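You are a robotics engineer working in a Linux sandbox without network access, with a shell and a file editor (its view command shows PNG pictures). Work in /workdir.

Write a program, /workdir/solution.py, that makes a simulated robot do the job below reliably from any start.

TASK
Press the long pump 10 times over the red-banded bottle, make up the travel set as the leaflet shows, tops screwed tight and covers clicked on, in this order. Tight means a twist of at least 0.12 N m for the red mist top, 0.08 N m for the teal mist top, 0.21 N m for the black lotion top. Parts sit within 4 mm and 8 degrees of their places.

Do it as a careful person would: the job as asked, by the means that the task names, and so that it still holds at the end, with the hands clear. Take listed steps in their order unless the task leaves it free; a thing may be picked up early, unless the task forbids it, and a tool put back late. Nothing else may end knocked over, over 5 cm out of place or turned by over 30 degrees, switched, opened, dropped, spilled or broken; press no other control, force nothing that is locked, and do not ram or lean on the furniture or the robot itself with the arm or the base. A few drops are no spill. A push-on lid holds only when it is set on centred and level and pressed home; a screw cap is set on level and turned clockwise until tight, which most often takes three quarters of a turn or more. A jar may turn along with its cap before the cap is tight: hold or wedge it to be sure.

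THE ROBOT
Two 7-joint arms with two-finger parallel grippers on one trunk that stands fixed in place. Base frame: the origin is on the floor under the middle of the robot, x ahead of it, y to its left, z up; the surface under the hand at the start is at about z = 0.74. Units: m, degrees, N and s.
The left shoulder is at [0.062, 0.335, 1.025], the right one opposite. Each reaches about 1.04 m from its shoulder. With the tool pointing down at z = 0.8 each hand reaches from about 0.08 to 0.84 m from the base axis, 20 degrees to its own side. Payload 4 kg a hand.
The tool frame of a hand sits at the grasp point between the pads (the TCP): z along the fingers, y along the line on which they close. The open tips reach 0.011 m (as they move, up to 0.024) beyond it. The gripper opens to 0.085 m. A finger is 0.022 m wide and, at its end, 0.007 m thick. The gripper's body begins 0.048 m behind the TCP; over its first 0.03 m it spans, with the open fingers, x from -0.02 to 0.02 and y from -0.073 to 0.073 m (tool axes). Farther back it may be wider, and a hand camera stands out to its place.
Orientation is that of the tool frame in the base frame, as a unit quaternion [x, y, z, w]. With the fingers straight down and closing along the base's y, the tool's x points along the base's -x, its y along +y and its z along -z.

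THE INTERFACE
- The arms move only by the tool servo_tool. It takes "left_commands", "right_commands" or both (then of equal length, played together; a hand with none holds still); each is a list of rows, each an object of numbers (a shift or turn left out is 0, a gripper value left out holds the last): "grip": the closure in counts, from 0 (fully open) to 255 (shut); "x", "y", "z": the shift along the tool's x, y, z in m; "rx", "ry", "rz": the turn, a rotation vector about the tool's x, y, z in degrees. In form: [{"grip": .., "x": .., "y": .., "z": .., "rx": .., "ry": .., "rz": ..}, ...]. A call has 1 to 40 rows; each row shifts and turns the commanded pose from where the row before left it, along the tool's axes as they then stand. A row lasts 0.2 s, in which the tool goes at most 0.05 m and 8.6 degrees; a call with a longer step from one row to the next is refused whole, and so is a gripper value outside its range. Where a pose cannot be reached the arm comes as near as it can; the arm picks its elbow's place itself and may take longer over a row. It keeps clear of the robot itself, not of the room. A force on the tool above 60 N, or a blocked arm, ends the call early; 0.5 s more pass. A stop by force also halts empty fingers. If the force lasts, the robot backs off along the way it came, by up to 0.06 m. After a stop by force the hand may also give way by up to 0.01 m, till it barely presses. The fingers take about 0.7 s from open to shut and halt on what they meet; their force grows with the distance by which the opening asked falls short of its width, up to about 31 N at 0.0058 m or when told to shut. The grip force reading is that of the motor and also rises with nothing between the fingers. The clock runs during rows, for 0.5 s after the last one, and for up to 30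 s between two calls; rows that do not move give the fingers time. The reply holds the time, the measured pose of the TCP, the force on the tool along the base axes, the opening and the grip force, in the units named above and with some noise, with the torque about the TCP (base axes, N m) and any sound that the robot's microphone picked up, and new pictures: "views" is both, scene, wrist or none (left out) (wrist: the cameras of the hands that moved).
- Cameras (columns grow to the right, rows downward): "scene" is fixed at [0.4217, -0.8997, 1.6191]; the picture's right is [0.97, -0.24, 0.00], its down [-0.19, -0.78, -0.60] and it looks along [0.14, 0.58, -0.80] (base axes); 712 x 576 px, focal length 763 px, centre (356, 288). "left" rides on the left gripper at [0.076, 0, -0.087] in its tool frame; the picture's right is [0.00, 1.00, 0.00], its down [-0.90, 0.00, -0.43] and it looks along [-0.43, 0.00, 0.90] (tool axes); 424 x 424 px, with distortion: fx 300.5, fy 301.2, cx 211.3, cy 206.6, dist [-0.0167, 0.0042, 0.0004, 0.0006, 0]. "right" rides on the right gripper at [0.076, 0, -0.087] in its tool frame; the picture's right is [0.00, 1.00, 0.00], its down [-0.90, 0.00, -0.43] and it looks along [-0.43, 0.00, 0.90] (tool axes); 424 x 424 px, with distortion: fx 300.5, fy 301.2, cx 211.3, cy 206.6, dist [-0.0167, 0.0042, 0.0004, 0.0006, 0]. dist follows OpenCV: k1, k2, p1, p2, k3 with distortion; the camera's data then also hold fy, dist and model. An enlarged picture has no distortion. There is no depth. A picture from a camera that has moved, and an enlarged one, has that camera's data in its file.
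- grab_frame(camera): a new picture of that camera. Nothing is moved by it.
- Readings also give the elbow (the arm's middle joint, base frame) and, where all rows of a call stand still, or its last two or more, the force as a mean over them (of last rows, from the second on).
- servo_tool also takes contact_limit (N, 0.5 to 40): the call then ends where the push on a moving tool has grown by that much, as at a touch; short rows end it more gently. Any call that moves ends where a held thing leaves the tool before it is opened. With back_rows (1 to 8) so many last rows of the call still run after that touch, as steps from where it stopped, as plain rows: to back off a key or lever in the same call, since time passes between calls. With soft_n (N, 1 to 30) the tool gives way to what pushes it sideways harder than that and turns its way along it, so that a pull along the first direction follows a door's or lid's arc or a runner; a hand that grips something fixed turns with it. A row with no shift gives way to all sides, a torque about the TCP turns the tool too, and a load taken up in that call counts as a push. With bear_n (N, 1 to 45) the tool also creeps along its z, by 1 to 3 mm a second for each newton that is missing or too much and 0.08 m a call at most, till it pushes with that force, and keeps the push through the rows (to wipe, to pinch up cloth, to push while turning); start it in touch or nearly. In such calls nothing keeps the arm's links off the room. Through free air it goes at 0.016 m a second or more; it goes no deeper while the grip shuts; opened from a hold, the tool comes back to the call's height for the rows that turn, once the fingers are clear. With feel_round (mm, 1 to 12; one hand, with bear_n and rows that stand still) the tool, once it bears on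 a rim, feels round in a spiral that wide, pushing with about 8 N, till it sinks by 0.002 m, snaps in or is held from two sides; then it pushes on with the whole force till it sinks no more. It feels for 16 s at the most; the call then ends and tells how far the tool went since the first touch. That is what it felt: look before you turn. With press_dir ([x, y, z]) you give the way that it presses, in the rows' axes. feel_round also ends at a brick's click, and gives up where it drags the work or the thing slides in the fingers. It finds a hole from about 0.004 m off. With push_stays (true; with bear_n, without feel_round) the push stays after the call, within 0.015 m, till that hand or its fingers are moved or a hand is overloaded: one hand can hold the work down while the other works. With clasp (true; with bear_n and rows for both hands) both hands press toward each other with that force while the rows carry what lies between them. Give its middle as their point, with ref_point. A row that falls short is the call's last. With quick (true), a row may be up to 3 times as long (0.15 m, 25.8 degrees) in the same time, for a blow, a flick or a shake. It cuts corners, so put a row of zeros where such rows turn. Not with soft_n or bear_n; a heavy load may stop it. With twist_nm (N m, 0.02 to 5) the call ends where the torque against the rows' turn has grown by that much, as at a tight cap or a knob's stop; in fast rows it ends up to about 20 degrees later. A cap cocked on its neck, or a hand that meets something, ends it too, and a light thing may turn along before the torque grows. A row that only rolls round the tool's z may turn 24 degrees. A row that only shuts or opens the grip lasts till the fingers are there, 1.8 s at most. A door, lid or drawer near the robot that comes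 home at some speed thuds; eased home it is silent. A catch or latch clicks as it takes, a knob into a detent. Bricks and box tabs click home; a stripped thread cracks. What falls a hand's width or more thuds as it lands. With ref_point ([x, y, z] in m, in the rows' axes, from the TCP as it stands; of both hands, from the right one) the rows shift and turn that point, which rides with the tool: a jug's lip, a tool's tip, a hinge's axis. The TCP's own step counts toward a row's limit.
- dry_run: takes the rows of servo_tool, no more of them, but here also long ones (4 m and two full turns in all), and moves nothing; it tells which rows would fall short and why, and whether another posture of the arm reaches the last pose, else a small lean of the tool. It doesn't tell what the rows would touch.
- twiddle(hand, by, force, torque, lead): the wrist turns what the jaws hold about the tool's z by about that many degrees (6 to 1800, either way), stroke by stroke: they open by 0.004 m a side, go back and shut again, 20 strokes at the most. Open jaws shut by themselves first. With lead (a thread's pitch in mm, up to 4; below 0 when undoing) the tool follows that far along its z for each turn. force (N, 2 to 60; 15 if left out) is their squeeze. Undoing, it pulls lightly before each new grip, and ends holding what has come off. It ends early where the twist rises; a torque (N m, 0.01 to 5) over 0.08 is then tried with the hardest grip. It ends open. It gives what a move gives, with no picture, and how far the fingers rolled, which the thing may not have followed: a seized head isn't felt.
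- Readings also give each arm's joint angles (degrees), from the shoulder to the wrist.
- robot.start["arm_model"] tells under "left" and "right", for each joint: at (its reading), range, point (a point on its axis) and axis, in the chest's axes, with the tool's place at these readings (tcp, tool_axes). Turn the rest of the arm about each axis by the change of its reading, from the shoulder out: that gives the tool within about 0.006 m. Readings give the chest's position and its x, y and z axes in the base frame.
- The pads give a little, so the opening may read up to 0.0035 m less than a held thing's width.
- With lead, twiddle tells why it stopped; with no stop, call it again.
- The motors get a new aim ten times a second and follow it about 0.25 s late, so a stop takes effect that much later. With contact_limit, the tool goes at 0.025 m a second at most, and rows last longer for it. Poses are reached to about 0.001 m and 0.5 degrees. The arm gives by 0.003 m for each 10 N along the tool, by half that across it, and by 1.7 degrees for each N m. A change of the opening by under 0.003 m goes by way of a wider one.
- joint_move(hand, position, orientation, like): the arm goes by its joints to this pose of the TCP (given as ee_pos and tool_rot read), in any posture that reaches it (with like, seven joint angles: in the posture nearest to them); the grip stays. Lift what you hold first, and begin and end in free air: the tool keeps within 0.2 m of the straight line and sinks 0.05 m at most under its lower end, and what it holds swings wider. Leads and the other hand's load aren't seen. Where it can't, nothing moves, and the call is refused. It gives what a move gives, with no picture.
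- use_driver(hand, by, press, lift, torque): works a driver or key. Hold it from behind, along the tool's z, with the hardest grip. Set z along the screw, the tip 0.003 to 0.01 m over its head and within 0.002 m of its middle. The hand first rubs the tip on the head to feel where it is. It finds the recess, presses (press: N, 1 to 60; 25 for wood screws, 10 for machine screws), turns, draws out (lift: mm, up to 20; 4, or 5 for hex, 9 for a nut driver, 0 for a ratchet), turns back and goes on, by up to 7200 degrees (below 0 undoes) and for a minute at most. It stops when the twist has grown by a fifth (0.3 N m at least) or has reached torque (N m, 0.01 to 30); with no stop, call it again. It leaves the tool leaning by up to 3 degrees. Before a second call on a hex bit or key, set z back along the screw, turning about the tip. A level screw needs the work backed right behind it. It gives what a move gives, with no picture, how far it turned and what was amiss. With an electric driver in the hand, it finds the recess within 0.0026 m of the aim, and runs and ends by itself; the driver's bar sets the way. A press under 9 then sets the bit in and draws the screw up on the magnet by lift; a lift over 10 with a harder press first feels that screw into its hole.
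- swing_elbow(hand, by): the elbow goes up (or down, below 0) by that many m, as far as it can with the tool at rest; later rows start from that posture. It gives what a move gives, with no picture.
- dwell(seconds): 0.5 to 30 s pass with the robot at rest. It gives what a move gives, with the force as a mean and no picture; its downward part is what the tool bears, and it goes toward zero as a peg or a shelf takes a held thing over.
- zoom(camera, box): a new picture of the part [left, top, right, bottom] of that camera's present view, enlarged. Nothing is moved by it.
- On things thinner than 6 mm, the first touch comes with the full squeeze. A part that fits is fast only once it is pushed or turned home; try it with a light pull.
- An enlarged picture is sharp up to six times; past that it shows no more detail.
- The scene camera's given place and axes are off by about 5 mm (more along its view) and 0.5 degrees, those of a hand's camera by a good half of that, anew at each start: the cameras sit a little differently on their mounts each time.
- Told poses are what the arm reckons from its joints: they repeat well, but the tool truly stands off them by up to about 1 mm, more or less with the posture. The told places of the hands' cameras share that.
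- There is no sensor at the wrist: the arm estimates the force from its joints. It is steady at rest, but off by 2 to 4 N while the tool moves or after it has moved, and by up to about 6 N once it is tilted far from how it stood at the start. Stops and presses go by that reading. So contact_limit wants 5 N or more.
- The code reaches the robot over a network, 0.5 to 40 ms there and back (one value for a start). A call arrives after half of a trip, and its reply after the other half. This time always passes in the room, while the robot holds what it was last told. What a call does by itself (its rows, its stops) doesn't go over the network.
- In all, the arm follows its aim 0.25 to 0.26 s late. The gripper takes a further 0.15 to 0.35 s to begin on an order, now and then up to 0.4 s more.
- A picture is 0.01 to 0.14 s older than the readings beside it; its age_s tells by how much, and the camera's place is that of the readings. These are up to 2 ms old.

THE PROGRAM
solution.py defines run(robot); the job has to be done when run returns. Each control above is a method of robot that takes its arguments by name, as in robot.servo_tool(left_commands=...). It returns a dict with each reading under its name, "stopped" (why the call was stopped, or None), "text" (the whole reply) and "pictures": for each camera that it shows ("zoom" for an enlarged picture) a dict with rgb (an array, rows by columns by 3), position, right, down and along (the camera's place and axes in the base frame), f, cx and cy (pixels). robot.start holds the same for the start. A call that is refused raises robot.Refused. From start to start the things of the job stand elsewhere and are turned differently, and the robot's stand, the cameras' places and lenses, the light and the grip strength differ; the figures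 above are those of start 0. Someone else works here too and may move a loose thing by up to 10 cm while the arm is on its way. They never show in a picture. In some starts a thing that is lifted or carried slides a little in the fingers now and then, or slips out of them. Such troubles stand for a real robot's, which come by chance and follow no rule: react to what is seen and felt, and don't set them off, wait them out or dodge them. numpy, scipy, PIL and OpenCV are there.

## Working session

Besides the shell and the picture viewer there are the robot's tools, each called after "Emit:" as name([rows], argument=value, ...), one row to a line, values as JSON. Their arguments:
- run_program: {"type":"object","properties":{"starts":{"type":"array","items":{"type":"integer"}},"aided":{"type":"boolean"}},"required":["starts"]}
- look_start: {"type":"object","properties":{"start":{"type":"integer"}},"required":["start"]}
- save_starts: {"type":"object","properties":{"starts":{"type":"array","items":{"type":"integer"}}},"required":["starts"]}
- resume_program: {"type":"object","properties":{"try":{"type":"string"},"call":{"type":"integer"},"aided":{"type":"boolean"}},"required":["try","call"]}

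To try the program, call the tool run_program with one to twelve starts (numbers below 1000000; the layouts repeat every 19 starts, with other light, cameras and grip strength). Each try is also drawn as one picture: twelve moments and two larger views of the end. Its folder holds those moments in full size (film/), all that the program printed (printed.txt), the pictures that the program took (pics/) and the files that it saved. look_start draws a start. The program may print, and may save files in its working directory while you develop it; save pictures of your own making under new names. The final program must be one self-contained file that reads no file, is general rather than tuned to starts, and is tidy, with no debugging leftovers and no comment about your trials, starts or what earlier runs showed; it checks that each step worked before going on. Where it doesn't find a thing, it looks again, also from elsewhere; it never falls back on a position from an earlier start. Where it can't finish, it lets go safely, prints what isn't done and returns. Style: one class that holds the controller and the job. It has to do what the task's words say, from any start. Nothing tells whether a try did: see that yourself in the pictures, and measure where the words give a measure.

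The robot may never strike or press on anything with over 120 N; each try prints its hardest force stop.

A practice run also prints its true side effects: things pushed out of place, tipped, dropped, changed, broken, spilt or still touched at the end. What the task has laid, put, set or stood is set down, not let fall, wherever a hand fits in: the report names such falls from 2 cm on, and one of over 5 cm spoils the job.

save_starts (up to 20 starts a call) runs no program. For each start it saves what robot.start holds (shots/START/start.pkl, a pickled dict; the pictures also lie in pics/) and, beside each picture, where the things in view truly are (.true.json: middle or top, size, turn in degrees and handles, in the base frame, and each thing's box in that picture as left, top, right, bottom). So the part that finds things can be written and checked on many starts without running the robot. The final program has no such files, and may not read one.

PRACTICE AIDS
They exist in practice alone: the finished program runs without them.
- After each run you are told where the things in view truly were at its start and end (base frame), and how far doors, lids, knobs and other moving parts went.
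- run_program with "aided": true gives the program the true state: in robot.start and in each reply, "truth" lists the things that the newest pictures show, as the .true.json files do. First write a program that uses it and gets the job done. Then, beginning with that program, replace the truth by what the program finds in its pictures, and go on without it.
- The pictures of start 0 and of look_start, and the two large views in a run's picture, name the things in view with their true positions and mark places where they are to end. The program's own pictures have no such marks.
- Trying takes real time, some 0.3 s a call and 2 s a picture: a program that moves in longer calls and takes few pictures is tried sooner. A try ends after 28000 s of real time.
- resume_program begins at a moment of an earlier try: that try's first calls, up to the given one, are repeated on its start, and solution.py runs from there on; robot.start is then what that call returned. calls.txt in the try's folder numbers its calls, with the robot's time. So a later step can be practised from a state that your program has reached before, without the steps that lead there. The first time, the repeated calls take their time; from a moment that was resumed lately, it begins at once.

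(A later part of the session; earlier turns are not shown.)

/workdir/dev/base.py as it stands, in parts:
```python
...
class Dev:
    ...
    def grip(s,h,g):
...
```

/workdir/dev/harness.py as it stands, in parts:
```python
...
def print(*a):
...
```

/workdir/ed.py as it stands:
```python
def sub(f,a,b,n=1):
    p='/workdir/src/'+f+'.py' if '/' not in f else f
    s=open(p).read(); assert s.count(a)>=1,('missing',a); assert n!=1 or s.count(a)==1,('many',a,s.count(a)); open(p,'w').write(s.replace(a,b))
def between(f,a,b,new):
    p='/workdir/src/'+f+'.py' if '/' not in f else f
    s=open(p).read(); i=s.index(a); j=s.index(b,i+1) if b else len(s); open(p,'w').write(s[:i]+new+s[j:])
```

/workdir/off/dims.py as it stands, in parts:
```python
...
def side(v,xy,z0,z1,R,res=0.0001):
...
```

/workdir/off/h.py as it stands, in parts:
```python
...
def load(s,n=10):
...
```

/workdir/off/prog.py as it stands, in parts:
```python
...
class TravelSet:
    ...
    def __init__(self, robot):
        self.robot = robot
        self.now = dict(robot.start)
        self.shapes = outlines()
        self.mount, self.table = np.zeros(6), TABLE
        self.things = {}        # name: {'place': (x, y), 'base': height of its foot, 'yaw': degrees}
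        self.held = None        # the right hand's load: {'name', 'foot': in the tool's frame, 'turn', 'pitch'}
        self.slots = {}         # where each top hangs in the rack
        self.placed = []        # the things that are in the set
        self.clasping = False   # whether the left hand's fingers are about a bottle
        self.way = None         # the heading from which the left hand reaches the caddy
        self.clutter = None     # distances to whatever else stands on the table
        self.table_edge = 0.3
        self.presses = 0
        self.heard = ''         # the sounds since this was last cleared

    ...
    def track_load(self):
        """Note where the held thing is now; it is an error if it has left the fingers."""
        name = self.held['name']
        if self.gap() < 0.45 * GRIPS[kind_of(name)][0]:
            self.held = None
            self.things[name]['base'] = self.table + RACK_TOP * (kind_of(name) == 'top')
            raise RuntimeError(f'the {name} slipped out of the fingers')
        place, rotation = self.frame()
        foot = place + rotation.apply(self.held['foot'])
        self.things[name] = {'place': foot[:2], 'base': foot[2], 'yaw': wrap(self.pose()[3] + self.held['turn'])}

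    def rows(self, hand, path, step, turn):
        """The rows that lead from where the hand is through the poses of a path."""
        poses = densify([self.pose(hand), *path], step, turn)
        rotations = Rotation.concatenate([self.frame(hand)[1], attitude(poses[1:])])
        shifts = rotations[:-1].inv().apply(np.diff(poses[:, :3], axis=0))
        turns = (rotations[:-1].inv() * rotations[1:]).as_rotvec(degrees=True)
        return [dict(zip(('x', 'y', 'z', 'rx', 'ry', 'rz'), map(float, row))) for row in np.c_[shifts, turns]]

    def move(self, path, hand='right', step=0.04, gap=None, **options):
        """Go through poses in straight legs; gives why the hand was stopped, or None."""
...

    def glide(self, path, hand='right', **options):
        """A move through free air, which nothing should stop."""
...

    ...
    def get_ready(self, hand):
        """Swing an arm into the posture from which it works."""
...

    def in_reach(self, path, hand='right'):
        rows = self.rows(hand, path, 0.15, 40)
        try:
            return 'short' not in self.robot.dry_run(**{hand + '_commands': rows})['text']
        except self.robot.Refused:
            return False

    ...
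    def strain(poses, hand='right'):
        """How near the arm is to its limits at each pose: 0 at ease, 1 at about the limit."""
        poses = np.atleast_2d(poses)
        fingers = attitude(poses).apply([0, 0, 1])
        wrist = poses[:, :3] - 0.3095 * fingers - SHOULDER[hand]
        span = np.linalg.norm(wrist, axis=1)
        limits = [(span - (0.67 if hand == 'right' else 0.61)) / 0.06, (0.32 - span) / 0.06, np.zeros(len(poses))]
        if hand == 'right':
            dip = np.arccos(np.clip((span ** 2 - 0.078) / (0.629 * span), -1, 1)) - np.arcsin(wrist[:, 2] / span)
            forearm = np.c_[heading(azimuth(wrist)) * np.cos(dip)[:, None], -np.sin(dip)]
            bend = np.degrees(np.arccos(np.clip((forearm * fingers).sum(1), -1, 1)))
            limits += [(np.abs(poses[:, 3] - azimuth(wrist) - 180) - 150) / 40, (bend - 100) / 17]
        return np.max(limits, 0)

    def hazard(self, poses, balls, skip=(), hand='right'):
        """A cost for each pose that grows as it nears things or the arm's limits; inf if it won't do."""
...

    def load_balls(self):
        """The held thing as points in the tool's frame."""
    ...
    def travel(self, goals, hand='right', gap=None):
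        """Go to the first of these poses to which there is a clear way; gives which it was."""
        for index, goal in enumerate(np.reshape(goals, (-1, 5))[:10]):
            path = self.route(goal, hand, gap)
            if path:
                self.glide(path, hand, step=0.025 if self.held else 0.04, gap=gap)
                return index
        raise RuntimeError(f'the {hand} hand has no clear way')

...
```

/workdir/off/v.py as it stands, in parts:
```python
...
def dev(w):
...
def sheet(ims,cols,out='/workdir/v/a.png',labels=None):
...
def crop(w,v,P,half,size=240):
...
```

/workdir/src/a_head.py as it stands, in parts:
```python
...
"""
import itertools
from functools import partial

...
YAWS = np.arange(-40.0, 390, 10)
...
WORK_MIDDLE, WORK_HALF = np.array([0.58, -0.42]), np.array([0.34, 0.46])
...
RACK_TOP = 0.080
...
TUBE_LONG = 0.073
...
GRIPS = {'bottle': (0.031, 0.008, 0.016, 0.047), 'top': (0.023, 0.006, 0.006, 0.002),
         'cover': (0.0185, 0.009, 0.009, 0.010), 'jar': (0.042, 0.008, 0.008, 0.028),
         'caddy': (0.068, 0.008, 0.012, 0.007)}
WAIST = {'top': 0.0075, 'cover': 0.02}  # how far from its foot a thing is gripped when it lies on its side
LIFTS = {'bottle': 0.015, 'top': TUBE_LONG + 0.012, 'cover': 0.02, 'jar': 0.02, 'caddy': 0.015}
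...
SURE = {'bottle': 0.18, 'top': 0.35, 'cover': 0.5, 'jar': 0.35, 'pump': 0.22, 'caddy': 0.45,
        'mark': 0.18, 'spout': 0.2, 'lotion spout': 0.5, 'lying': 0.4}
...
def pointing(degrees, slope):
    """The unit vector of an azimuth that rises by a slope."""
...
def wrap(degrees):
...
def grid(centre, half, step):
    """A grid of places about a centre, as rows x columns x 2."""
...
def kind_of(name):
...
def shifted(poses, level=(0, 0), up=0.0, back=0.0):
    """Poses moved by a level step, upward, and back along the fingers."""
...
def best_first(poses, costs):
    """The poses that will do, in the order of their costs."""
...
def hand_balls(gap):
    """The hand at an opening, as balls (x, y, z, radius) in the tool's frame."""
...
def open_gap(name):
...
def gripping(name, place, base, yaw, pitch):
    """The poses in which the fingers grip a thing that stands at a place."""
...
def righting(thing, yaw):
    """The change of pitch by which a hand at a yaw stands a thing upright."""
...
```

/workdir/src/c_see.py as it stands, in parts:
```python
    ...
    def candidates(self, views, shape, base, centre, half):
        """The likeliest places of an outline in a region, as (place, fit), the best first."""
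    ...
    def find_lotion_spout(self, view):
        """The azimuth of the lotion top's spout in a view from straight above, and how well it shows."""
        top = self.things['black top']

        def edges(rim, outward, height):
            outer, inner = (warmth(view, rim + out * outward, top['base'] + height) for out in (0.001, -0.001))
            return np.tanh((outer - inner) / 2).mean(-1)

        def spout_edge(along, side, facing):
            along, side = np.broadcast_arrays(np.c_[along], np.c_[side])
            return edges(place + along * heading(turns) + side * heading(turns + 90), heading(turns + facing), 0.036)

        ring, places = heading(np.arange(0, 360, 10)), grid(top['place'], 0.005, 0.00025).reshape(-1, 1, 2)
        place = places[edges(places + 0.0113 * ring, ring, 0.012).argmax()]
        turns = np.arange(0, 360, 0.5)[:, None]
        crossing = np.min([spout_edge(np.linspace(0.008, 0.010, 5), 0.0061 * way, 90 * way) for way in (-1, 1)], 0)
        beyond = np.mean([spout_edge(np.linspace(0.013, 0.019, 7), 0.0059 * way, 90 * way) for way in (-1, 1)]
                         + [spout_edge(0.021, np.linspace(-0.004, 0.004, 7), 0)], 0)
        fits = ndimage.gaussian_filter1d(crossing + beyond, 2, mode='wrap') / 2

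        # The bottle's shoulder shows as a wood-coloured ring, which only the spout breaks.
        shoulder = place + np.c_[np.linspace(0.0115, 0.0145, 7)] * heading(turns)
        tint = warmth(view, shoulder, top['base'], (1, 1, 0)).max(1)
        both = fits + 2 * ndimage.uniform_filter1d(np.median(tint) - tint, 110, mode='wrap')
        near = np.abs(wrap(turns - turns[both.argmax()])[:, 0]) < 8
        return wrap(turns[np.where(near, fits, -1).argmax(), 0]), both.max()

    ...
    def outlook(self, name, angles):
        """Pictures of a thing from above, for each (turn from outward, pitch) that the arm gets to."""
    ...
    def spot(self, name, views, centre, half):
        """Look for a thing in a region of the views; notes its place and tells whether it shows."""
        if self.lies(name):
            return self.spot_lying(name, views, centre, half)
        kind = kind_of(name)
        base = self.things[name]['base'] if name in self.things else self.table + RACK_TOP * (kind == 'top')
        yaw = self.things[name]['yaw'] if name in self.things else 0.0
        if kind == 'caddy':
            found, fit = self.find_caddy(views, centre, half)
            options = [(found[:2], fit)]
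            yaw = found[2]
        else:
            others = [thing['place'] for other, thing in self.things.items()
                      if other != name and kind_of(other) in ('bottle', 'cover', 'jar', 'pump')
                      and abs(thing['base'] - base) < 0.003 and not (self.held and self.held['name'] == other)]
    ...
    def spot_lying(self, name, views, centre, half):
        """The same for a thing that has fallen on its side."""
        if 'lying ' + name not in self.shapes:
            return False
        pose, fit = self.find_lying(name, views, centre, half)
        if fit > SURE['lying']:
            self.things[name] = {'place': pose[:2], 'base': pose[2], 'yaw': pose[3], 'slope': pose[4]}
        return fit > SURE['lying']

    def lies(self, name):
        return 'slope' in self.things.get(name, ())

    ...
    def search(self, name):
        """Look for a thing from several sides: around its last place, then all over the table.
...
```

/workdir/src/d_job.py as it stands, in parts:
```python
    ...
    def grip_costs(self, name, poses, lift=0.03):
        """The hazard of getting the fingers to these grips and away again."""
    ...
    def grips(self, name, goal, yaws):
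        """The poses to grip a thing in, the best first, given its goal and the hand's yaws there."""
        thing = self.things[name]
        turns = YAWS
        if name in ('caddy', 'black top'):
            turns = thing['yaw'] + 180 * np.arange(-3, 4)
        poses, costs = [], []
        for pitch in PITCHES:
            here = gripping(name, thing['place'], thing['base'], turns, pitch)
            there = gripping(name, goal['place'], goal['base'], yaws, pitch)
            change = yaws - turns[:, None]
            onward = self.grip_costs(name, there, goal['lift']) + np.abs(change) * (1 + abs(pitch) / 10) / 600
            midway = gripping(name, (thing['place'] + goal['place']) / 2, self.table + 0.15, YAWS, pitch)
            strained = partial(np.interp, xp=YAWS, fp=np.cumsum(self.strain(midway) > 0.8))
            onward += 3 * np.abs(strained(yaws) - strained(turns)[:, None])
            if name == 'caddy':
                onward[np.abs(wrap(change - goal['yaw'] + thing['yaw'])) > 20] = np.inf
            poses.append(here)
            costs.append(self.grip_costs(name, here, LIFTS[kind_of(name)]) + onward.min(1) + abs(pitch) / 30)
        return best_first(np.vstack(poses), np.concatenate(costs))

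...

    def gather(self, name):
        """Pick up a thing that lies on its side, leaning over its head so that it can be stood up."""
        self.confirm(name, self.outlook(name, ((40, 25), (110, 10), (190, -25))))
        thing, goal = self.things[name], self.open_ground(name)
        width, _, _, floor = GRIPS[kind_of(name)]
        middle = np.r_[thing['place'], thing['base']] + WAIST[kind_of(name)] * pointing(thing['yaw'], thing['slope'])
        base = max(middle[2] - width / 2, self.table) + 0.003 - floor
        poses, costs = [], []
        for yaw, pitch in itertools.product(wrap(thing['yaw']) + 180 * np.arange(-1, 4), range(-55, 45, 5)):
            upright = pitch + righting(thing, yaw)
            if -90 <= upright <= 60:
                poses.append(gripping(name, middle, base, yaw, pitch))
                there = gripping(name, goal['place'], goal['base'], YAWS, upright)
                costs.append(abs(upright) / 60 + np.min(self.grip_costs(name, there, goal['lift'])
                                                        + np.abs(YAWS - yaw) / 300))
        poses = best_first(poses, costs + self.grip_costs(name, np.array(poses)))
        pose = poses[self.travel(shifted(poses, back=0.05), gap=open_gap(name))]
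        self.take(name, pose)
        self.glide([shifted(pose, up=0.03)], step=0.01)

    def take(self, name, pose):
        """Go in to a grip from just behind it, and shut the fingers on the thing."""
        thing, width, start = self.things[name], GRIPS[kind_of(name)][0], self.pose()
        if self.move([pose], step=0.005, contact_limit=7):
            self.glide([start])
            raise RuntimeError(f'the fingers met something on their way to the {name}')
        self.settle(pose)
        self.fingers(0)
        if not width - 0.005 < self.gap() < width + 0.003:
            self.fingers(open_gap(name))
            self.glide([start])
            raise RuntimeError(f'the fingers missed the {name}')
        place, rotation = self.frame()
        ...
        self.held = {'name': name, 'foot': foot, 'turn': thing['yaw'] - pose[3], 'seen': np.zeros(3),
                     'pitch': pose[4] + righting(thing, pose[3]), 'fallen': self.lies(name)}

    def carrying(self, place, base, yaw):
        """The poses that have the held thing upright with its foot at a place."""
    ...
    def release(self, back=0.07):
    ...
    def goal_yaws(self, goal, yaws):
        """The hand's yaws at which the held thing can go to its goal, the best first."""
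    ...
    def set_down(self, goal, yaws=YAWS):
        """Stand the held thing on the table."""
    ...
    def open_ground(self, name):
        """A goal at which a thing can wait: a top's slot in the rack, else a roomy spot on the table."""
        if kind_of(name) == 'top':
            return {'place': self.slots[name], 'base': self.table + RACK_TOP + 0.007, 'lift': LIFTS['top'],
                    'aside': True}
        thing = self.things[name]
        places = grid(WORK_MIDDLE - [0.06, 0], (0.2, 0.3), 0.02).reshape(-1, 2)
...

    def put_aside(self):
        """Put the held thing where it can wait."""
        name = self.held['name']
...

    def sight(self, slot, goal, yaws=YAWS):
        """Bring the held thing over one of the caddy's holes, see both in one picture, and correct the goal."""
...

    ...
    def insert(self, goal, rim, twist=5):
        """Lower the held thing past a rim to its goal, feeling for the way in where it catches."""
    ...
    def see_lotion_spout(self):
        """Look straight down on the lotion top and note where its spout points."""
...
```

```bash
cd /workdir && grep -v '^  #' runs/029_start16/log.txt | cut -c1-170 | sed -n '13,58p' | grep -v 'released\|BACK'; grep -v '^  #' runs/029_start3/log.txt | cut -c1-170 | grep 'lying\|lined\|lotion \|lower'
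```

```text
    spot True fit 0.96 red top err [-0.1  0.8] tilt 0 z [0.747, 0.84]/0.8199 yaw 180.0/-179 (age 0)
      ~ IN HAND red mist top [ 53.1 -16.9  96.4] [0.52, -0.477, 0.752] yaw 89.0 tilt 90
the red top slipped out of the fingers
== recover red top
    spot False fit 0.00 red top err [-16.6  36.5] tilt 90 z [0.737, 0.767]/0.8199 yaw 89.0/-180 (age 0)
    lying 3 fit 0.81 [  0.495   -0.4753   0.7509 179.9428  -0.7148] err [ 1.   1.7 -0.7] slope 0 age 0
    spot True fit 0.11 red top err [-25.    1.7] tilt 90 z [0.737, 0.767]/0.7509 yaw 89.0/180 (age 0)
!!! recover red top: the red top has been moved
    lying 3 fit 0.80 [  0.4948  -0.4751   0.7496 179.5884  -1.8323] err [ 0.8  1.7 -1.5] slope 0 age 0
    spot True fit 0.00 red top err [-25.2   1.9] tilt 90 z [0.737, 0.767]/0.7496 yaw 89.0/180 (age 0)
      ~ IN HAND red mist top [-0.5 -0.4  0.5] [0.668, -0.163, 0.884] yaw -7.0 tilt 1
    lined up red top err [1.1 0.4] tilt 1 z [0.826, 0.92]/0.8976 yaw -7.0/10 (age 0) pitch -66.83234335900445 foot [-0.0055  0.      0.0241]
    lower left -0.0020 red top err [1.8 0.3] tilt 2 z [0.753, 0.847]/0.8248 yaw -7.0/10 (age 0)
      ~ red mist top [0.669, -0.165, 0.8] -> [0.668, -0.165, 0.794] yaw -6.0 tilt 0
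    spot True fit 0.96 red top err [0.8 0.6] tilt 0 z [0.747, 0.84]/0.8199 yaw -6.0/10 (age 0)
RECOVERED red top True red top err [-0.2  1. ] tilt 1 z [0.831, 0.925]/0.9047 yaw -7.0/10 (age 0)
    lined up red top err [-0.   0.7] tilt 0 z [0.825, 0.918]/0.8979 yaw -7.0/10 (age 0) pitch 10.0 foot [0.0012 0.     0.0282]
    lower left -0.0048 red top err [0.4 0.6] tilt 0 z [0.749, 0.843]/0.8221 yaw -7.0/10 (age 0)
== drop black top
    spot True fit 0.37 black top err [-8.9 -2.8] tilt 0 z [0.747, 0.838]/0.8199 yaw 180.0/-179 (age 0)
!!! first fetch: the black top has been moved
    spot True fit 0.39 black top err [-0.1  0.6] tilt 0 z [0.747, 0.838]/0.8199 yaw 180.0/-179 (age 0)
!!! first fetch: the black top has been moved
    spot True fit 0.38 black top err [-10.   -2.9] tilt 0 z [0.747, 0.838]/0.8199 yaw 180.0/-179 (age 0)
!!! first fetch: the black top has been moved
    spot True fit 0.41 black top err [-8.  -1.4] tilt 0 z [0.747, 0.838]/0.8199 yaw 180.0/-179 (age 0)
      ~ IN HAND black lotion top [-41.2  -8.   75.6] [0.577, -0.413, 0.752] yaw -177.0 tilt 90
the black top slipped out of the fingers
== recover black top
    spot False fit 0.00 black top err [-10.2  -8.3] tilt 90 z [0.737, 0.766]/0.8199 yaw -177.0/180 (age 0)
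    lying 3 fit 0.45 [  0.5793  -0.4375   0.7486 274.2225  -2.4674] err [ 0.4  1.4 -2.3] slope 0 age 0
    spot True fit 0.18 black top err [  2.3 -24.5] tilt 90 z [0.737, 0.766]/0.7486 yaw -177.0/-86 (age 0)
!!! recover black top: the black top has been moved
    lying 3 fit 0.51 [  0.5789  -0.438    0.7501 273.9038  -1.6569] err [ 0.1  0.9 -1.1] slope 0 age 0
    spot True fit 0.00 black top err [  1.9 -25. ] tilt 90 z [0.737, 0.766]/0.7501 yaw -177.0/-86 (age 0)
      ~ IN HAND black lotion top [ 0.3  0.9 -0.4] [0.66, -0.12, 0.886] yaw -97.0 tilt 2
    lined up black top err [ 0.  -0.5] tilt 2 z [0.826, 0.918]/0.8979 yaw -97.0/-20 (age 0) pitch -81.65689612773416 foot [-0.0075 -0.      0.02  ]
    lower left 0.0646 black top err [-0.3 -0.7] tilt 2 z [0.819, 0.912]/0.8914 yaw -97.0/-20 (age 0)
    felt in 10
    lower left 0.0646 black top err [ 0.4 -0.3] tilt 2 z [0.819, 0.912]/0.8915 yaw -97.0/-20 (age 0)
!!! recover black top: the black top did not go in
    lined up black top err [-0.6 -0.5] tilt 2 z [0.826, 0.918]/0.8974 yaw -97.0/-20 (age 0) pitch -81.65689612773416 foot [-0.0075 -0.      0.02  ]
    lower left 0.0643 black top err [ 0.2 -0.9] tilt 2 z [0.819, 0.912]/0.8911 yaw -97.0/-20 (age 0)
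    lying 3 fit 0.74 [  0.4886  -0.2483   0.7527 113.6339  -0.1753] err [ 1.  -0.1  0.8] slope 0 age 0
    lying 3 fit 0.68 [  0.4887  -0.2483   0.7526 113.3131  -0.4964] err [ 1.  -0.2  0.8] slope 0 age 0
    lined up red top err [-0.8 -0.9] tilt 1 z [0.826, 0.92]/0.8986 yaw -166.0/90 (age 0) pitch 35.49637670524679 foot [0.0011 0.     0.0273]
    lower left 0.0004 red top err [-0.8 -0.3] tilt 1 z [0.756, 0.85]/0.8284 yaw -166.0/90 (age 0)
    lined up red top err [0.  0.8] tilt 1 z [0.825, 0.919]/0.8988 yaw -164.0/90 (age 0) pitch -20.0 foot [-0.004  0.     0.029]
    lower left -0.0046 red top err [-0.5  0.2] tilt 1 z [0.749, 0.843]/0.8234 yaw -164.0/90 (age 0)
      ~ IN HAND black lotion top [-98.4  27.8  94.6] [0.378, -0.474, 0.751] yaw -161.0 tilt 80
    lying 3 fit 0.62 [  0.3559  -0.4803   0.7534 199.8413   7.5259] err [ 2.2  2.5 -1. ] slope 10 age 0
    lying 3 fit 0.59 [  0.3539  -0.481    0.7563 199.8952  10.1062] err [-0.   1.7  0.8] slope 10 age 0
      ~ IN HAND black lotion top [-0.1  1.3 -1.8] [0.726, -0.124, 0.885] yaw -56.0 tilt 0
    lined up black top err [ 0.6 -0.7] tilt 0 z [0.827, 0.919]/0.8990 yaw -57.0/-40 (age 0) pitch -74.89381362489796 foot [-0.0071  0.      0.0186]
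    lower left -0.0037 black top err [ 0.2 -0.1] tilt 0 z [0.753, 0.845]/0.8242 yaw -57.0/-41 (age 0)
      ~ black lotion top [0.725, -0.125, 0.799] -> [0.725, -0.125, 0.792] yaw -56.0 tilt 0
    lotion -56.0 0.46 true -56.0 caddy -97.0 -97.20159432981859
    lotion -56.5 0.38 true -56.0 caddy -97.0 -97.20159432981859
!!! recover black top: the spout of the lotion top does not show
    lined up black top err [-0.3  1.7] tilt 1 z [0.825, 0.917]/0.8988 yaw -55.0/-40 (age 0) pitch 20.0 foot [0.0042 0.     0.0299]
    lower left 0.0027 black top err [-0.1  1.2] tilt 0 z [0.756, 0.848]/0.8306 yaw -55.0/-39 (age 0)
      ~ black lotion top [0.725, -0.124, 0.802] -> [0.726, -0.126, 0.793] yaw -79.0 tilt 0
    lotion -79.5 0.39 true -79.0 caddy -97.0 -97.20159432981859
    lotion -77.5 0.37 true -79.0 caddy -97.0 -97.20159432981859
!!! back black top: the spout of the lotion top does not show
    lying 3 fit 0.06 [  0.4695  -0.3626   0.756  336.4985  -9.8573] err [156.  104.6 748.5] slope 0 age 0
    lying 14 fit 0.11 [  0.6357  -0.1036   0.7566 138.992  -11.0175] err [364.9 336.7 749.6] slope 0 age 0
    lying 3 fit 0.07 [  0.5039  -0.3697   0.7471 171.6062  27.1897] err [236.7  83.9 723.2] slope 0 age 0
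    lying 14 fit 0.12 [  0.6356  -0.1032   0.7565 139.3135 -10.6074] err [365.  337.1 749.3] slope 0 age 0
    lying 3 fit 0.06 [  0.4693  -0.3623   0.7564 334.2114  -8.9413] err [156.2 105.9 748.4] slope 0 age 0
    lying 14 fit 0.11 [  0.6355  -0.1033   0.7565 139.9303 -10.6823] err [365.1 337.2 749.3] slope 0 age 0
    lying 3 fit 0.06 [  0.4813  -0.354    0.7466 330.4205 -15.662 ] err [169.5 115.4 741.6] slope 0 age 0
    lying 14 fit 0.12 [  0.6369  -0.1008   0.7551 138.0472 -11.9622] err [365.8 339.2 748.4] slope 0 age 0
    lying 3 fit 0.06 [  0.4688  -0.3626   0.7569 334.047  -10.0851] err [155.8 105.6 749.5] slope 0 age 0
    lying 14 fit 0.12 [  0.6361  -0.102    0.7554 139.444  -10.8972] err [365.5 338.4 748.3] slope 0 age 0
    lying 3 fit 0.07 [  0.5047  -0.3692   0.7468 175.2672  27.3681] err [237.7  85.9 722.8] slope 0 age 0
    lying 14 fit 0.12 [  0.6358  -0.103    0.7562 139.9422 -10.4484] err [365.4 337.6 748.9] slope 0 age 0
```

```bash
cd /workdir && python3 - <<'E'
import re,glob,numpy as np
for pat in ('runs/027_*/log.txt','runs/029_*/log.txt'):
  for f in sorted(glob.glob(pat)):
    J=[eval(m.group(1)) for l in open(f) if re.match(r'  #\d+ [\d.]+ r',l) for m in [re.search(r' j (\[.*?\])',l)] if m]
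    J=np.array(J); print(f,J.min(0),J.max(0))
E
awk '/== recover black top/{f=1} f' runs/029_start6/log.txt | grep '^  #' | cut -c1-140 | sed -n '14,42p' | awk '{$0=gensub(/F \[.*\] Tz [-0-9.]+/,"",1); print}'; python3 -c "
import pickle; s=pickle.load(open('shots/0/start.pkl','rb')); print([j['range'] for j in s['arm_model']['right']['joints']] if 'joints' in s['arm_model']['right'] else s['arm_model']['right'])"
```

```text
runs/027_start38/log.txt [ -34    5  -21   30  -65   28 -144] [ 62  63  88 132  88 111  97]
runs/027_start47/log.txt [ -24   -5  -18   42  -71  -44 -144] [ 81  71 104 133  44 112 111]
runs/027_start49/log.txt [ -25    8  -21   33  -63   23 -144] [ 52  68 102 129  63 113 113]
runs/027_start50/log.txt [ -64    8  -28   42  -68   16 -144] [ 56  64 102 126  71 112 107]
runs/027_start51/log.txt [ -56    2  -17   42 -135   18 -145] [ 78  63 125 134 156 112 109]
runs/027_start52/log.txt [ -33  -14  -19   42  -65  -26 -144] [104  61 108 143  64 111  97]
runs/027_start53/log.txt [ -24    8  -18   43  -35   20 -144] [ 70  62  51 110  96 111  96]
runs/027_start54/log.txt [ -51    8  -32   43  -57   29 -144] [ 64  64  95 131 121 111  99]
runs/027_start55/log.txt [ -23    8  -18   34  -70   17 -144] [ 50  66  86 120  74 110  96]
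runs/027_start56/log.txt [ -40    8  -20   42  -72   24 -145] [ 53  64 111 130 118 113 108]
runs/029_start1/log.txt [ -16 -105  -18   43  -36   20 -175] [176  50 152 136 135 118  97]
runs/029_start10/log.txt [ -16   -9  -26   42 -176   31 -144] [ 84  74 108 135  32 111 170]
runs/029_start14/log.txt [ -48  -36  -72   36  -56    8 -159] [ 64  66  52 138  81 111 119]
runs/029_start16/log.txt [ -25    5  -18   42 -113  -73 -145] [102 101  82 141  30 112  96]
runs/029_start3/log.txt [-122  -25 -106   39  -42   14 -167] [ 44  74  52 132 100 118  96]
runs/029_start6/log.txt [ -42  -90  -18   39  -35   29 -149] [176  58 145 132 138 118 104]
  #167 248.5 r1 views=wrist [ 0.5486 -0.4743  0.9482] y175.3 p-24.6  g 0.0853 j [110, -36, 108, 111, 52, 41, -31] 
  #169 252.1 r7  [ 0.5788 -0.4512  0.8111] y145.0 p-35.2  g 0.0353 j [148, -44, 144, 122, 112, 41, -129]  
  #170 254.8 r11 conta=7 [ 0.6024 -0.4698  0.7702] y145.0 p-35.2  g 0.0353 j [146, -52, 142, 117, 118, 44, -129]  
  #171 255.7 r1  [ 0.6016 -0.4692  0.7698] y144.8 p-34.9  g 0.0353 j [146, -52, 142, 117, 118, 44, -129]  
  #172 257.0 r1  [ 0.6016 -0.4692  0.7698] y144.8 p-34.9  g 0.0223 j [146, -52, 142, 117, 118, 44, -129]  
  #173 258.4 r4  [ 0.601  -0.4691  0.8002] y144.8 p-35.2  g 0.0223 j [145, -48, 142, 117, 112, 42, -124]  
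  #174 dry right hand would fall short: row 5, 6, 7 (row 5: joint 1, 6 at its end (1 is at the shoulder); short by 0.012 m and 7.0 degrees; 
  #175 dry right hand would fall short: row 5, 6, 7 (row 5: joint 1, 6 at its end (1 is at the shoulder); short by 0.018 m and 10.0 degrees;
  #176 dry right hand would fall short: row 5, 6, 7 (row 5: joint 1, 6 at its end (1 is at the shoulder); short by 0.013 m and 8.0 degrees; 
  #177 dry right hand would fall short: row 5, 6, 7 (row 5: joint 1, 6 at its end (1 is at the shoulder); short by 0.008 m and 5.0 degrees; 
  #178 dry right hand would fall short: row 5, 6, 7 (row 5: joint 1, 6 at its end (1 is at the shoulder); short by 0.017 m and 9.0 degrees; 
  #179 dry right hand would fall short: row 5, 6, 7 (row 5: joint 1, 6 at its end (1 is at the shoulder); short by 0.011 m and 6.0 degrees; 
  #180 dry right hand would fall short: row 5, 6, 7 (row 5: joint 1, 6 at its end (1 is at the shoulder); short by 0.006 m and 3.0 degrees; 
  #181 dry right hand would fall short: row 5, 6, 7 (row 5: joint 1, 6 at its end (1 is at the shoulder); short by 0.066 m and 36.0 degrees;
  #182 dry right hand would fall short: row 6, 7 (row 6: joint 1, 6 at its end (1 is at the shoulder); short by 0.05 m and 34.0 degrees; ano
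  #183 dry right hand would fall short: row 6, 7 (row 6: joint 1, 6 at its end (1 is at the shoulder); short by 0.059 m and 38.0 degrees; an
  #184 dry right hand would fall short: row 6, 7 (row 6: joint 1, 6 at its end (1 is at the shoulder); short by 0.049 m and 34.0 degrees; an
  #185 dry right hand would fall short: row 6, 7 (row 6: joint 1, 6 at its end (1 is at the shoulder); short by 0.044 m and 31.0 degrees; an
  #186 dry right hand would fall short: row 5, 6, 7 (row 5: joint 1, 6 at its end (1 is at the shoulder); short by 0.059 m and 34.0 degrees;
  #187 dry right hand would fall short: row 5, 6, 7 (row 5: joint 1, 6 at its end (1 is at the shoulder); short by 0.062 m and 37.0 degrees;
  #188 dry right hand would fall short: row 6, 7 (row 6: joint 1, 6 at its end (1 is at the shoulder); short by 0.063 m and 37.0 degrees; an
  #189 dry right hand would fall short: row 5, 6, 7 (row 5: joint 1, 6 at its end (1 is at the shoulder); short by 0.068 m and 38.0 degrees;
  #190 dry right hand would fall short: row 7 (row 7: joint 1, 6 at its end (1 is at the shoulder); short by 0.064 m and 0.0 degrees; anothe
  #191 dry right hand would fall short: row 7 (row 7: joint 1, 6 at its end (1 is at the shoulder); short by 0.072 m and 0.0 degrees; anothe
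  #192 dry right hand would fall short: row 7 (row 7: joint 1, 6 at its end (1 is at the shoulder); short by 0.064 m and 0.0 degrees; anothe
  #193 dry right hand would fall short: row 7 (row 7: joint 1, 6 at its end (1 is at the shoulder); short by 0.07 m and 0.0 degrees; another
  #194 dry right hand would fall short: row 5, 6, 7 (row 5: joint 1, 6 at its end (1 is at the shoulder); short by 0.046 m and 28.0 degrees;
  #195 dry right hand would fall short: row 5, 6, 7 (row 5: joint 1, 6 at its end (1 is at the shoulder); short by 0.05 m and 32.0 degrees; 
  #196 dry right hand would fall short: row 5, 6, 7 (row 5: joint 1, 6 at its end (1 is at the shoulder); short by 0.057 m and 34.0 degrees;
{'at': [32.02, 16.97, 67.47, 79.47, -15.69, 93.67, -146.52], 'range': [[-175.0, 175.0], [-126.0, 126.0], [-175.0, 175.0], [2.0, 145.0], [-175.0, 175.0], [-117.0, 117.0], [-175.0, 175.0]], 'point': [[0.06, -0.33, -0.1284], [0.0629, -0.3346, 0.0], [0.1183, -0.3074, 0.2012], [0.1738, -0.2698, 0.4007], [0.3508, -0.3795, 0.4125], [0.439, -0.4377, 0.4194], [0.4393, -0.4376, 0.2519]], 'axis': [[0.0, 0.0, 1.0], [-0.5303, 0.8478, 0.0], [-0.2474, -0.1547, -0.9565], [0.5459, 0.7933, -0.2696], [-0.8322, 0.5506, -0.0648], [0.5517, 0.834, 0.0003], [-0.0008, 0.0002, 1.0]], 'slides': [False, False, False, False, False, False, False], 'tcp': [0.4394, -0.4376, 0.1099], 'tool_axes': [[-1.0, 0.0002, -0.0008], [0.0002, 1.0, -0.0002], [0.0008, -0.0002, -1.0]]}
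```

```bash
cd /workdir && export PYTHONPATH=$PYTHONPATH:off OMP_NUM_THREADS=1 && python3 - <<'E'
from ed import *
sub('a_head',"""        self.slots = {} ""","""        self.dropped = set()    # the things that have slipped out of the fingers and are yet to be set right
        self.slots = {} """)
sub('a_head',"""        self.things = {}        # name: {'place': (x, y), 'base': height of its foot, 'yaw': degrees}
        self.held = None        # the right hand's load: {'name', 'foot': in the tool's frame, 'turn', 'pitch'}
""","""        self.things = {}        # name: {'place': (x, y), 'base': height of its foot, 'yaw', and 'slope' if it lies}
        self.held = None        # the right hand's load: 'foot' in the tool's frame, the 'pitch' that has it upright
""")
sub('b_move',"""            self.things[name]['base'] = self.table + RACK_TOP * (kind_of(name) == 'top')
""","""            self.dropped.add(name)
            self.things[name]['base'] = self.ground(name)
""")
sub('b_move','''    def rows(self, hand''','''    def ground(self, name):
        """The height at which a thing stands until it goes into the set."""
        return self.table + RACK_TOP * (kind_of(name) == 'top')

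    def rows(self, hand''')
sub('b_move','''    def in_reach(self''','''    def unwind(self):
        """Raise the right hand and swing its arm back into posture, if its elbow has gone over."""
        swivel, lean = self.now['right_joint angles'][:2]
        if (abs(swivel) > 110 or lean < -20) and (not self.held or self.held['name'] in self.dropped):
            self.move([shifted(self.pose(), up=1.07 - self.pose()[2])])
            if self.pose()[2] > 1.0:
                with contextlib.suppress(self.robot.Refused):
                    self.get_ready('right')

    def in_reach(self''')
sub('a_head',"import itertools\n","import contextlib\nimport itertools\n")
sub('b_move','''        for index, goal in enumerate(np.reshape(goals, (-1, 5))[:10]):
''','''        if hand == 'right':
            self.unwind()
        for index, goal in enumerate(np.reshape(goals, (-1, 5))[:10]):
''')
sub('c_see',"self.things[name]['base'] if name in self.things else self.table + RACK_TOP * (kind == 'top')","self.things[name]['base'] if name in self.things else self.ground(name)")
sub('c_see',"""'slope': pose[4]}
""","""'slope': pose[4]}
            self.dropped.add(name)
""")
sub('c_see',"""        both = fits + 2 * ndimage.uniform_filter1d(np.median(tint) - tint, 110, mode='wrap')
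""","""        broken = ndimage.uniform_filter1d(np.median(tint) - tint, 110, mode='wrap')
        both = fits + 2 * broken * ('black top' in self.placed)
""")
sub('c_see',"# The bottle's shoulder shows as a wood-coloured ring, which only the spout breaks.","# Under a top that is on its bottle, the shoulder shows as a wood-coloured ring which only the spout breaks.")
sub('d_job',"""            turns = thing['yaw'] + 180 * np.arange(-3, 4)
""","""            turns = thing['yaw'] + (180 if name == 'caddy' else 360) * np.arange(-3, 4)
""")
sub('d_job','''        if self.lies(name):
            self.gather(name)
        if self.held and self.held['fallen']:
            self.put_aside()
''','''        if name in self.dropped:
            self.retrieve(name)
''')
between('d_job','    def gather(self','    def take(self','''    def retrieve(self, name):
        """Find a thing that has slipped out of the fingers, and stand it up if it lies on its side."""
        for _ in range(3):
            if self.held:
                self.put_aside()
            if not self.spot_perched(name):
                self.search(name)
            if not self.lies(name):
                if name == 'black top':
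                    self.see_lotion_spout()
                self.dropped.remove(name)
                return
            self.gather(name)
        raise RuntimeError(f'the {name} could not be stood up')

    def gather(self, name):
        """Pick up a thing that lies on its side, if possible leaning over its head so that it can be stood up."""
        views = self.outlook(name, ((40, 25), (110, 10), (190, -25)))
        if not (views and self.spot(name, views, self.things[name]['place'], 0.01)):
            raise RuntimeError(f'the {name} does not show from nearby')
        thing, goal = self.things[name], self.open_ground(name)
        width, _, _, floor = GRIPS[kind_of(name)]
        middle = np.r_[thing['place'], thing['base']] + WAIST[kind_of(name)] * pointing(thing['yaw'], thing['slope'])
        base = max(middle[2] - width / 2, self.table) + 0.003 - floor
        poses, costs = [], []
        for yaw, pitch in itertools.product(wrap(thing['yaw']) + 180 * np.arange(-1, 4), range(-55, 45, 5)):
            upright = pitch + righting(thing, yaw)
            there = gripping(name, goal['place'], goal['base'], YAWS, upright)
            onward = np.min(self.grip_costs(name, there, goal['lift']) + np.abs(YAWS - yaw) / 300) + abs(upright) / 60
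            poses.append(gripping(name, middle, base, yaw, pitch))
            costs.append(min(onward if abs(upright) < 91 else np.inf, 60 + abs(pitch) / 60))
        poses = best_first(poses, costs + self.grip_costs(name, np.array(poses)))
        pose = poses[self.travel(shifted(poses, back=0.05), gap=open_gap(name))]
        self.take(name, pose)
        self.glide([shifted(pose, up=0.03)], step=0.01)

''')
sub('d_job',"'pitch': pose[4] + righting(thing, pose[3]), 'fallen': self.lies(name)}","'pitch': pose[4] + righting(thing, pose[3]), 'grip': pose}")
between('d_job','    def put_aside(self','    def sight(self','''    def lay_down(self):
        """Lay the held thing on its side again, where there is room for a better grip."""
        height, _, pitch = self.held['grip'][2:]
        places = grid((self.table_edge + 0.3, WORK_MIDDLE[1]), (0.2, 0.28), 0.04).reshape(-1, 2)
        poses = np.array([[*place, height + 0.015, yaw, pitch] for place in places for yaw in YAWS[::2]])
        later = gripping('top', poses, self.table + 0.002, (poses[:, 3] + self.held['turn']) % 360, -50)
        costs = self.hazard(poses, np.vstack([hand_balls(0.04), self.load_balls()])) + self.grip_costs('top', later)
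        self.travel(best_first(poses, costs))
        self.move([shifted(self.pose(), up=-0.015)], step=0.004, contact_limit=6)
        self.release()

    def put_aside(self):
        """Put the held thing where it can wait."""
        name = self.held['name']
        goal = self.open_ground(name)
        yaws = self.goal_yaws(goal, YAWS)
        if name in self.dropped and (abs(self.held['pitch']) > 91 or not len(yaws)):
            self.lay_down()
        elif kind_of(name) == 'top':
            self.travel(self.carrying(goal['place'], goal['base'] + goal['lift'], yaws))
            self.insert(goal, self.ground(name) + TUBE_LONG)
            self.things[name].update(place=goal['place'], base=self.ground(name))
            self.release()
        else:
            self.set_down(goal, wrap(self.pose()[3]) + 360 * np.arange(2) if name == 'caddy' else YAWS)

''')
sub('d_job',"""            return {'place': self.slots[name], 'base': self.table + RACK_TOP + 0.007, 'lift': LIFTS['top'],
                    'aside': True}
""","""            return {'place': self.slots[name], 'base': self.ground(name) + 0.007, 'lift': LIFTS['top'], 'aside': True}
""")
sub('c_see','''    def lies(self''','''    def spot_perched(self, name):
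        """Look whether a thing that fell over its place in the set has landed there."""
        if name == 'caddy' or np.linalg.norm(self.things[name]['place'] - self.seat(name)['place']) > 0.02:
            return False
        views, seat = self.outlook(name, ((90, 10), (130, 0), (170, -10))), self.seat(name)
        seat['base'] += 0.004
        place, fit = self.candidates(views, self.shapes[name], seat['base'], seat['place'], 0.004)[0]
        if fit > SURE[kind_of(name)]:
            self.things[name] = dict(seat, place=place, yaw=self.things[name]['yaw'])
        return fit > SURE[kind_of(name)]

    def lies(self''')
E
cat > off/q.py <<'E'
from v import *
for d in (1,3,6,14,16):
  for w in views('029_start%d'%d):
    T=w['truth'].get('black lotion top')
    if T and T['tilt']<2 and not w['held'] and abs(w['pose'][4]+10)<1:
        t,v=dev(w)
        if np.linalg.norm(v['place'][:2]-T['centre'][:2])<0.01:
            print(d,w['title'],np.round(t.find_lotion_spout(v),2),T['yaw'],v['place'][2].round(3))
E
python3 off/q.py
```

```text
3 recover black top [-56.     0.46] -56.0 1.014
3 recover black top [-56.5    0.38] -56.0 1.015
3 back black top [-79.5    0.39] -79.0 1.015
3 back black top [-77.5    0.37] -79.0 1.015
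3 back black top [-77.5    0.39] -79.0 1.015
6 drop red top [169.5    0.39] 168.0 1.019
6 recover red top [169.     0.37] 168.0 1.017
6 back red top [169.     0.35] 168.0 1.017
14 recover black top [-41.     0.43] -41.0 1.002
14 recover black top [-40.5    0.47] -41.0 1.003
14 back black top [-39.     0.51] -40.0 1.002
14 back black top [-40.     0.49] -40.0 1.002Traceback (most recent call last):
  File "<stdin>", line 2, in <module>
  File "/workdir/ed.py", line 3, in sub
    s=open(p).read(); assert s.count(a)>=1,('missing',a); assert n!=1 or s.count(a)==1,('many',a,s.count(a)); open(p,'w').write(s.replace(a,b))
                             ^^^^^^^^^^^^^
AssertionError: ('missing', '        self.slots = {} ')
```

```bash
cd /workdir && grep -n "self.slots\b.*#\|self.held = None  \|self.things = {}" src/*.py; cmp src/a_head.py src_027/a_head.py; cmp src/b_move.py src_027/b_move.py
```

```text
src/b_move.py:9:        self.things = {}        # name: {'place': (x, y), 'base': height of its foot, 'yaw': degrees}
src/b_move.py:10:        self.held = None        # the right hand's load: {'name', 'foot': in the tool's frame, 'turn', 'pitch'}
src/b_move.py:11:        self.slots = {}         # where each top hangs in the rack
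src/a_head.py src_027/a_head.py differ: byte 3125, line 55
```

```bash
cd /workdir && export PYTHONPATH=$PYTHONPATH:off OMP_NUM_THREADS=1 && python3 - <<'E'
from ed import *
sub('b_move',"""        self.slots = {} ""","""        self.dropped = set()    # the things that have slipped out of the fingers and are yet to be set right
        self.slots = {} """)
sub('b_move',"""        self.things = {}        # name: {'place': (x, y), 'base': height of its foot, 'yaw': degrees}
        self.held = None        # the right hand's load: {'name', 'foot': in the tool's frame, 'turn', 'pitch'}
""","""        self.things = {}        # name: {'place': (x, y), 'base': height of its foot, 'yaw', and 'slope' if it lies}
        self.held = None        # the right hand's load: 'foot' in the tool's frame, the 'pitch' that has it upright
""")
sub('b_move',"""            self.things[name]['base'] = self.table + RACK_TOP * (kind_of(name) == 'top')
""","""            self.dropped.add(name)
            self.things[name]['base'] = self.ground(name)
""")
sub('b_move','''    def rows(self, hand''','''    def ground(self, name):
        """The height at which a thing stands until it goes into the set."""
        return self.table + RACK_TOP * (kind_of(name) == 'top')

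    def rows(self, hand''')
sub('b_move','''    def in_reach(self''','''    def unwind(self):
        """Raise the right hand and swing its arm back into posture, if its elbow has gone over."""
        swivel, lean = self.now['right_joint angles'][:2]
        if (abs(swivel) > 110 or lean < -20) and (not self.held or self.held['name'] in self.dropped):
            self.move([shifted(self.pose(), up=1.07 - self.pose()[2])])
            if self.pose()[2] > 1.0:
                with contextlib.suppress(self.robot.Refused):
                    self.get_ready('right')

    def in_reach(self''')
sub('a_head',"import itertools\n","import contextlib\nimport itertools\n")
sub('b_move','''        for index, goal in enumerate(np.reshape(goals, (-1, 5))[:10]):
''','''        if hand == 'right':
            self.unwind()
        for index, goal in enumerate(np.reshape(goals, (-1, 5))[:10]):
''')
sub('c_see',"self.things[name]['base'] if name in self.things else self.table + RACK_TOP * (kind == 'top')","self.things[name]['base'] if name in self.things else self.ground(name)")
sub('c_see',"""'slope': pose[4]}
""","""'slope': pose[4]}
            self.dropped.add(name)
""")
sub('c_see',"""        both = fits + 2 * ndimage.uniform_filter1d(np.median(tint) - tint, 110, mode='wrap')
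""","""        broken = ndimage.uniform_filter1d(np.median(tint) - tint, 110, mode='wrap')
        both = fits + 2 * broken * ('black top' in self.placed)
""")
sub('c_see',"# The bottle's shoulder shows as a wood-coloured ring, which only the spout breaks.","# Under a top that is on its bottle, the shoulder shows as a wood-coloured ring which only the spout breaks.")
sub('d_job',"""            turns = thing['yaw'] + 180 * np.arange(-3, 4)
""","""            turns = thing['yaw'] + (180 if name == 'caddy' else 360) * np.arange(-3, 4)
""")
sub('d_job','''        if self.lies(name):
            self.gather(name)
        if self.held and self.held['fallen']:
            self.put_aside()
''','''        if name in self.dropped:
            self.retrieve(name)
''')
between('d_job','    def gather(self','    def take(self','''    def retrieve(self, name):
        """Find a thing that has slipped out of the fingers, and stand it up if it lies on its side."""
        for _ in range(3):
            if self.held:
                self.put_aside()
            if not self.spot_perched(name):
                self.search(name)
            if not self.lies(name):
                if name == 'black top':
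                    self.see_lotion_spout()
                self.dropped.remove(name)
                return
            self.gather(name)
        raise RuntimeError(f'the {name} could not be stood up')

    def gather(self, name):
        """Pick up a thing that lies on its side, if possible leaning over its head so that it can be stood up."""
        views = self.outlook(name, ((40, 25), (110, 10), (190, -25)))
        if not (views and self.spot(name, views, self.things[name]['place'], 0.01)):
            raise RuntimeError(f'the {name} does not show from nearby')
        thing, goal = self.things[name], self.open_ground(name)
        width, _, _, floor = GRIPS[kind_of(name)]
        middle = np.r_[thing['place'], thing['base']] + WAIST[kind_of(name)] * pointing(thing['yaw'], thing['slope'])
        base = max(middle[2] - width / 2, self.table) + 0.003 - floor
        poses, costs = [], []
        for yaw, pitch in itertools.product(wrap(thing['yaw']) + 180 * np.arange(-1, 4), range(-55, 45, 5)):
            upright = pitch + righting(thing, yaw)
            there = gripping(name, goal['place'], goal['base'], YAWS, upright)
            onward = np.min(self.grip_costs(name, there, goal['lift']) + np.abs(YAWS - yaw) / 300) + abs(upright) / 60
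            poses.append(gripping(name, middle, base, yaw, pitch))
            costs.append(min(onward if abs(upright) < 91 else np.inf, 60 + abs(pitch) / 60))
        poses = best_first(poses, costs + self.grip_costs(name, np.array(poses)))
        pose = poses[self.travel(shifted(poses, back=0.05), gap=open_gap(name))]
        self.take(name, pose)
        self.glide([shifted(pose, up=0.03)], step=0.01)

''')
sub('d_job',"'pitch': pose[4] + righting(thing, pose[3]), 'fallen': self.lies(name)}","'pitch': pose[4] + righting(thing, pose[3]), 'grip': pose}")
between('d_job','    def put_aside(self','    def sight(self','''    def lay_down(self):
        """Lay the held thing on its side again, where there is room for a better grip."""
        height, _, pitch = self.held['grip'][2:]
        places = grid((self.table_edge + 0.3, WORK_MIDDLE[1]), (0.2, 0.28), 0.04).reshape(-1, 2)
        poses = np.array([[*place, height + 0.015, yaw, pitch] for place in places for yaw in YAWS[::2]])
        later = gripping('top', poses, self.table + 0.002, (poses[:, 3] + self.held['turn']) % 360, -50)
        costs = self.hazard(poses, np.vstack([hand_balls(0.04), self.load_balls()])) + self.grip_costs('top', later)
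        self.travel(best_first(poses, costs))
        self.move([shifted(self.pose(), up=-0.015)], step=0.004, contact_limit=6)
        self.release()

    def put_aside(self):
        """Put the held thing where it can wait."""
        name = self.held['name']
        goal = self.open_ground(name)
        yaws = self.goal_yaws(goal, YAWS)
        if name in self.dropped and (abs(self.held['pitch']) > 91 or not len(yaws)):
            self.lay_down()
        elif kind_of(name) == 'top':
            self.travel(self.carrying(goal['place'], goal['base'] + goal['lift'], yaws))
            self.insert(goal, self.ground(name) + TUBE_LONG)
            self.things[name].update(place=goal['place'], base=self.ground(name))
            self.release()
        else:
            self.set_down(goal, wrap(self.pose()[3]) + 360 * np.arange(2) if name == 'caddy' else YAWS)

''')
sub('d_job',"""            return {'place': self.slots[name], 'base': self.table + RACK_TOP + 0.007, 'lift': LIFTS['top'],
                    'aside': True}
""","""            return {'place': self.slots[name], 'base': self.ground(name) + 0.007, 'lift': LIFTS['top'], 'aside': True}
""")
sub('c_see','''    def lies(self''','''    def spot_perched(self, name):
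        """Look whether a thing that fell over its place in the set has landed there."""
        if name == 'caddy' or np.linalg.norm(self.things[name]['place'] - self.seat(name)['place']) > 0.02:
            return False
        views, seat = self.outlook(name, ((90, 10), (130, 0), (170, -10))), self.seat(name)
        seat['base'] += 0.004
        place, fit = self.candidates(views, self.shapes[name], seat['base'], seat['place'], 0.004)[0]
        if fit > SURE[kind_of(name)]:
            self.things[name] = dict(seat, place=place, yaw=self.things[name]['yaw'])
        return fit > SURE[kind_of(name)]

    def lies(self''')
E
cat >> off/q.py <<'E'
            ims.append(crop(w,v,np.r_[T['centre'][:2],0.84],50,300)[0])
sheet(ims[:10],5)
E
sed -i '1a ims=[]' off/q.py; python3 off/q.py
```

```text
3 recover black top [-56.     0.35] -56.0 1.014
3 recover black top [-56.5    0.37] -56.0 1.015
3 back black top [-79.5    0.22] -79.0 1.015
3 back black top [-77.5    0.22] -79.0 1.015
3 back black top [-77.5    0.23] -79.0 1.015
6 drop red top [169.5    0.22] 168.0 1.019
6 recover red top [169.     0.21] 168.0 1.017
6 back red top [169.     0.21] 168.0 1.017
14 recover black top [-41.    0.4] -41.0 1.002
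14 recover black top [-40.5    0.37] -41.0 1.003
14 back black top [-39.     0.41] -40.0 1.002
14 back black top [-40.     0.39] -40.0 1.002
```

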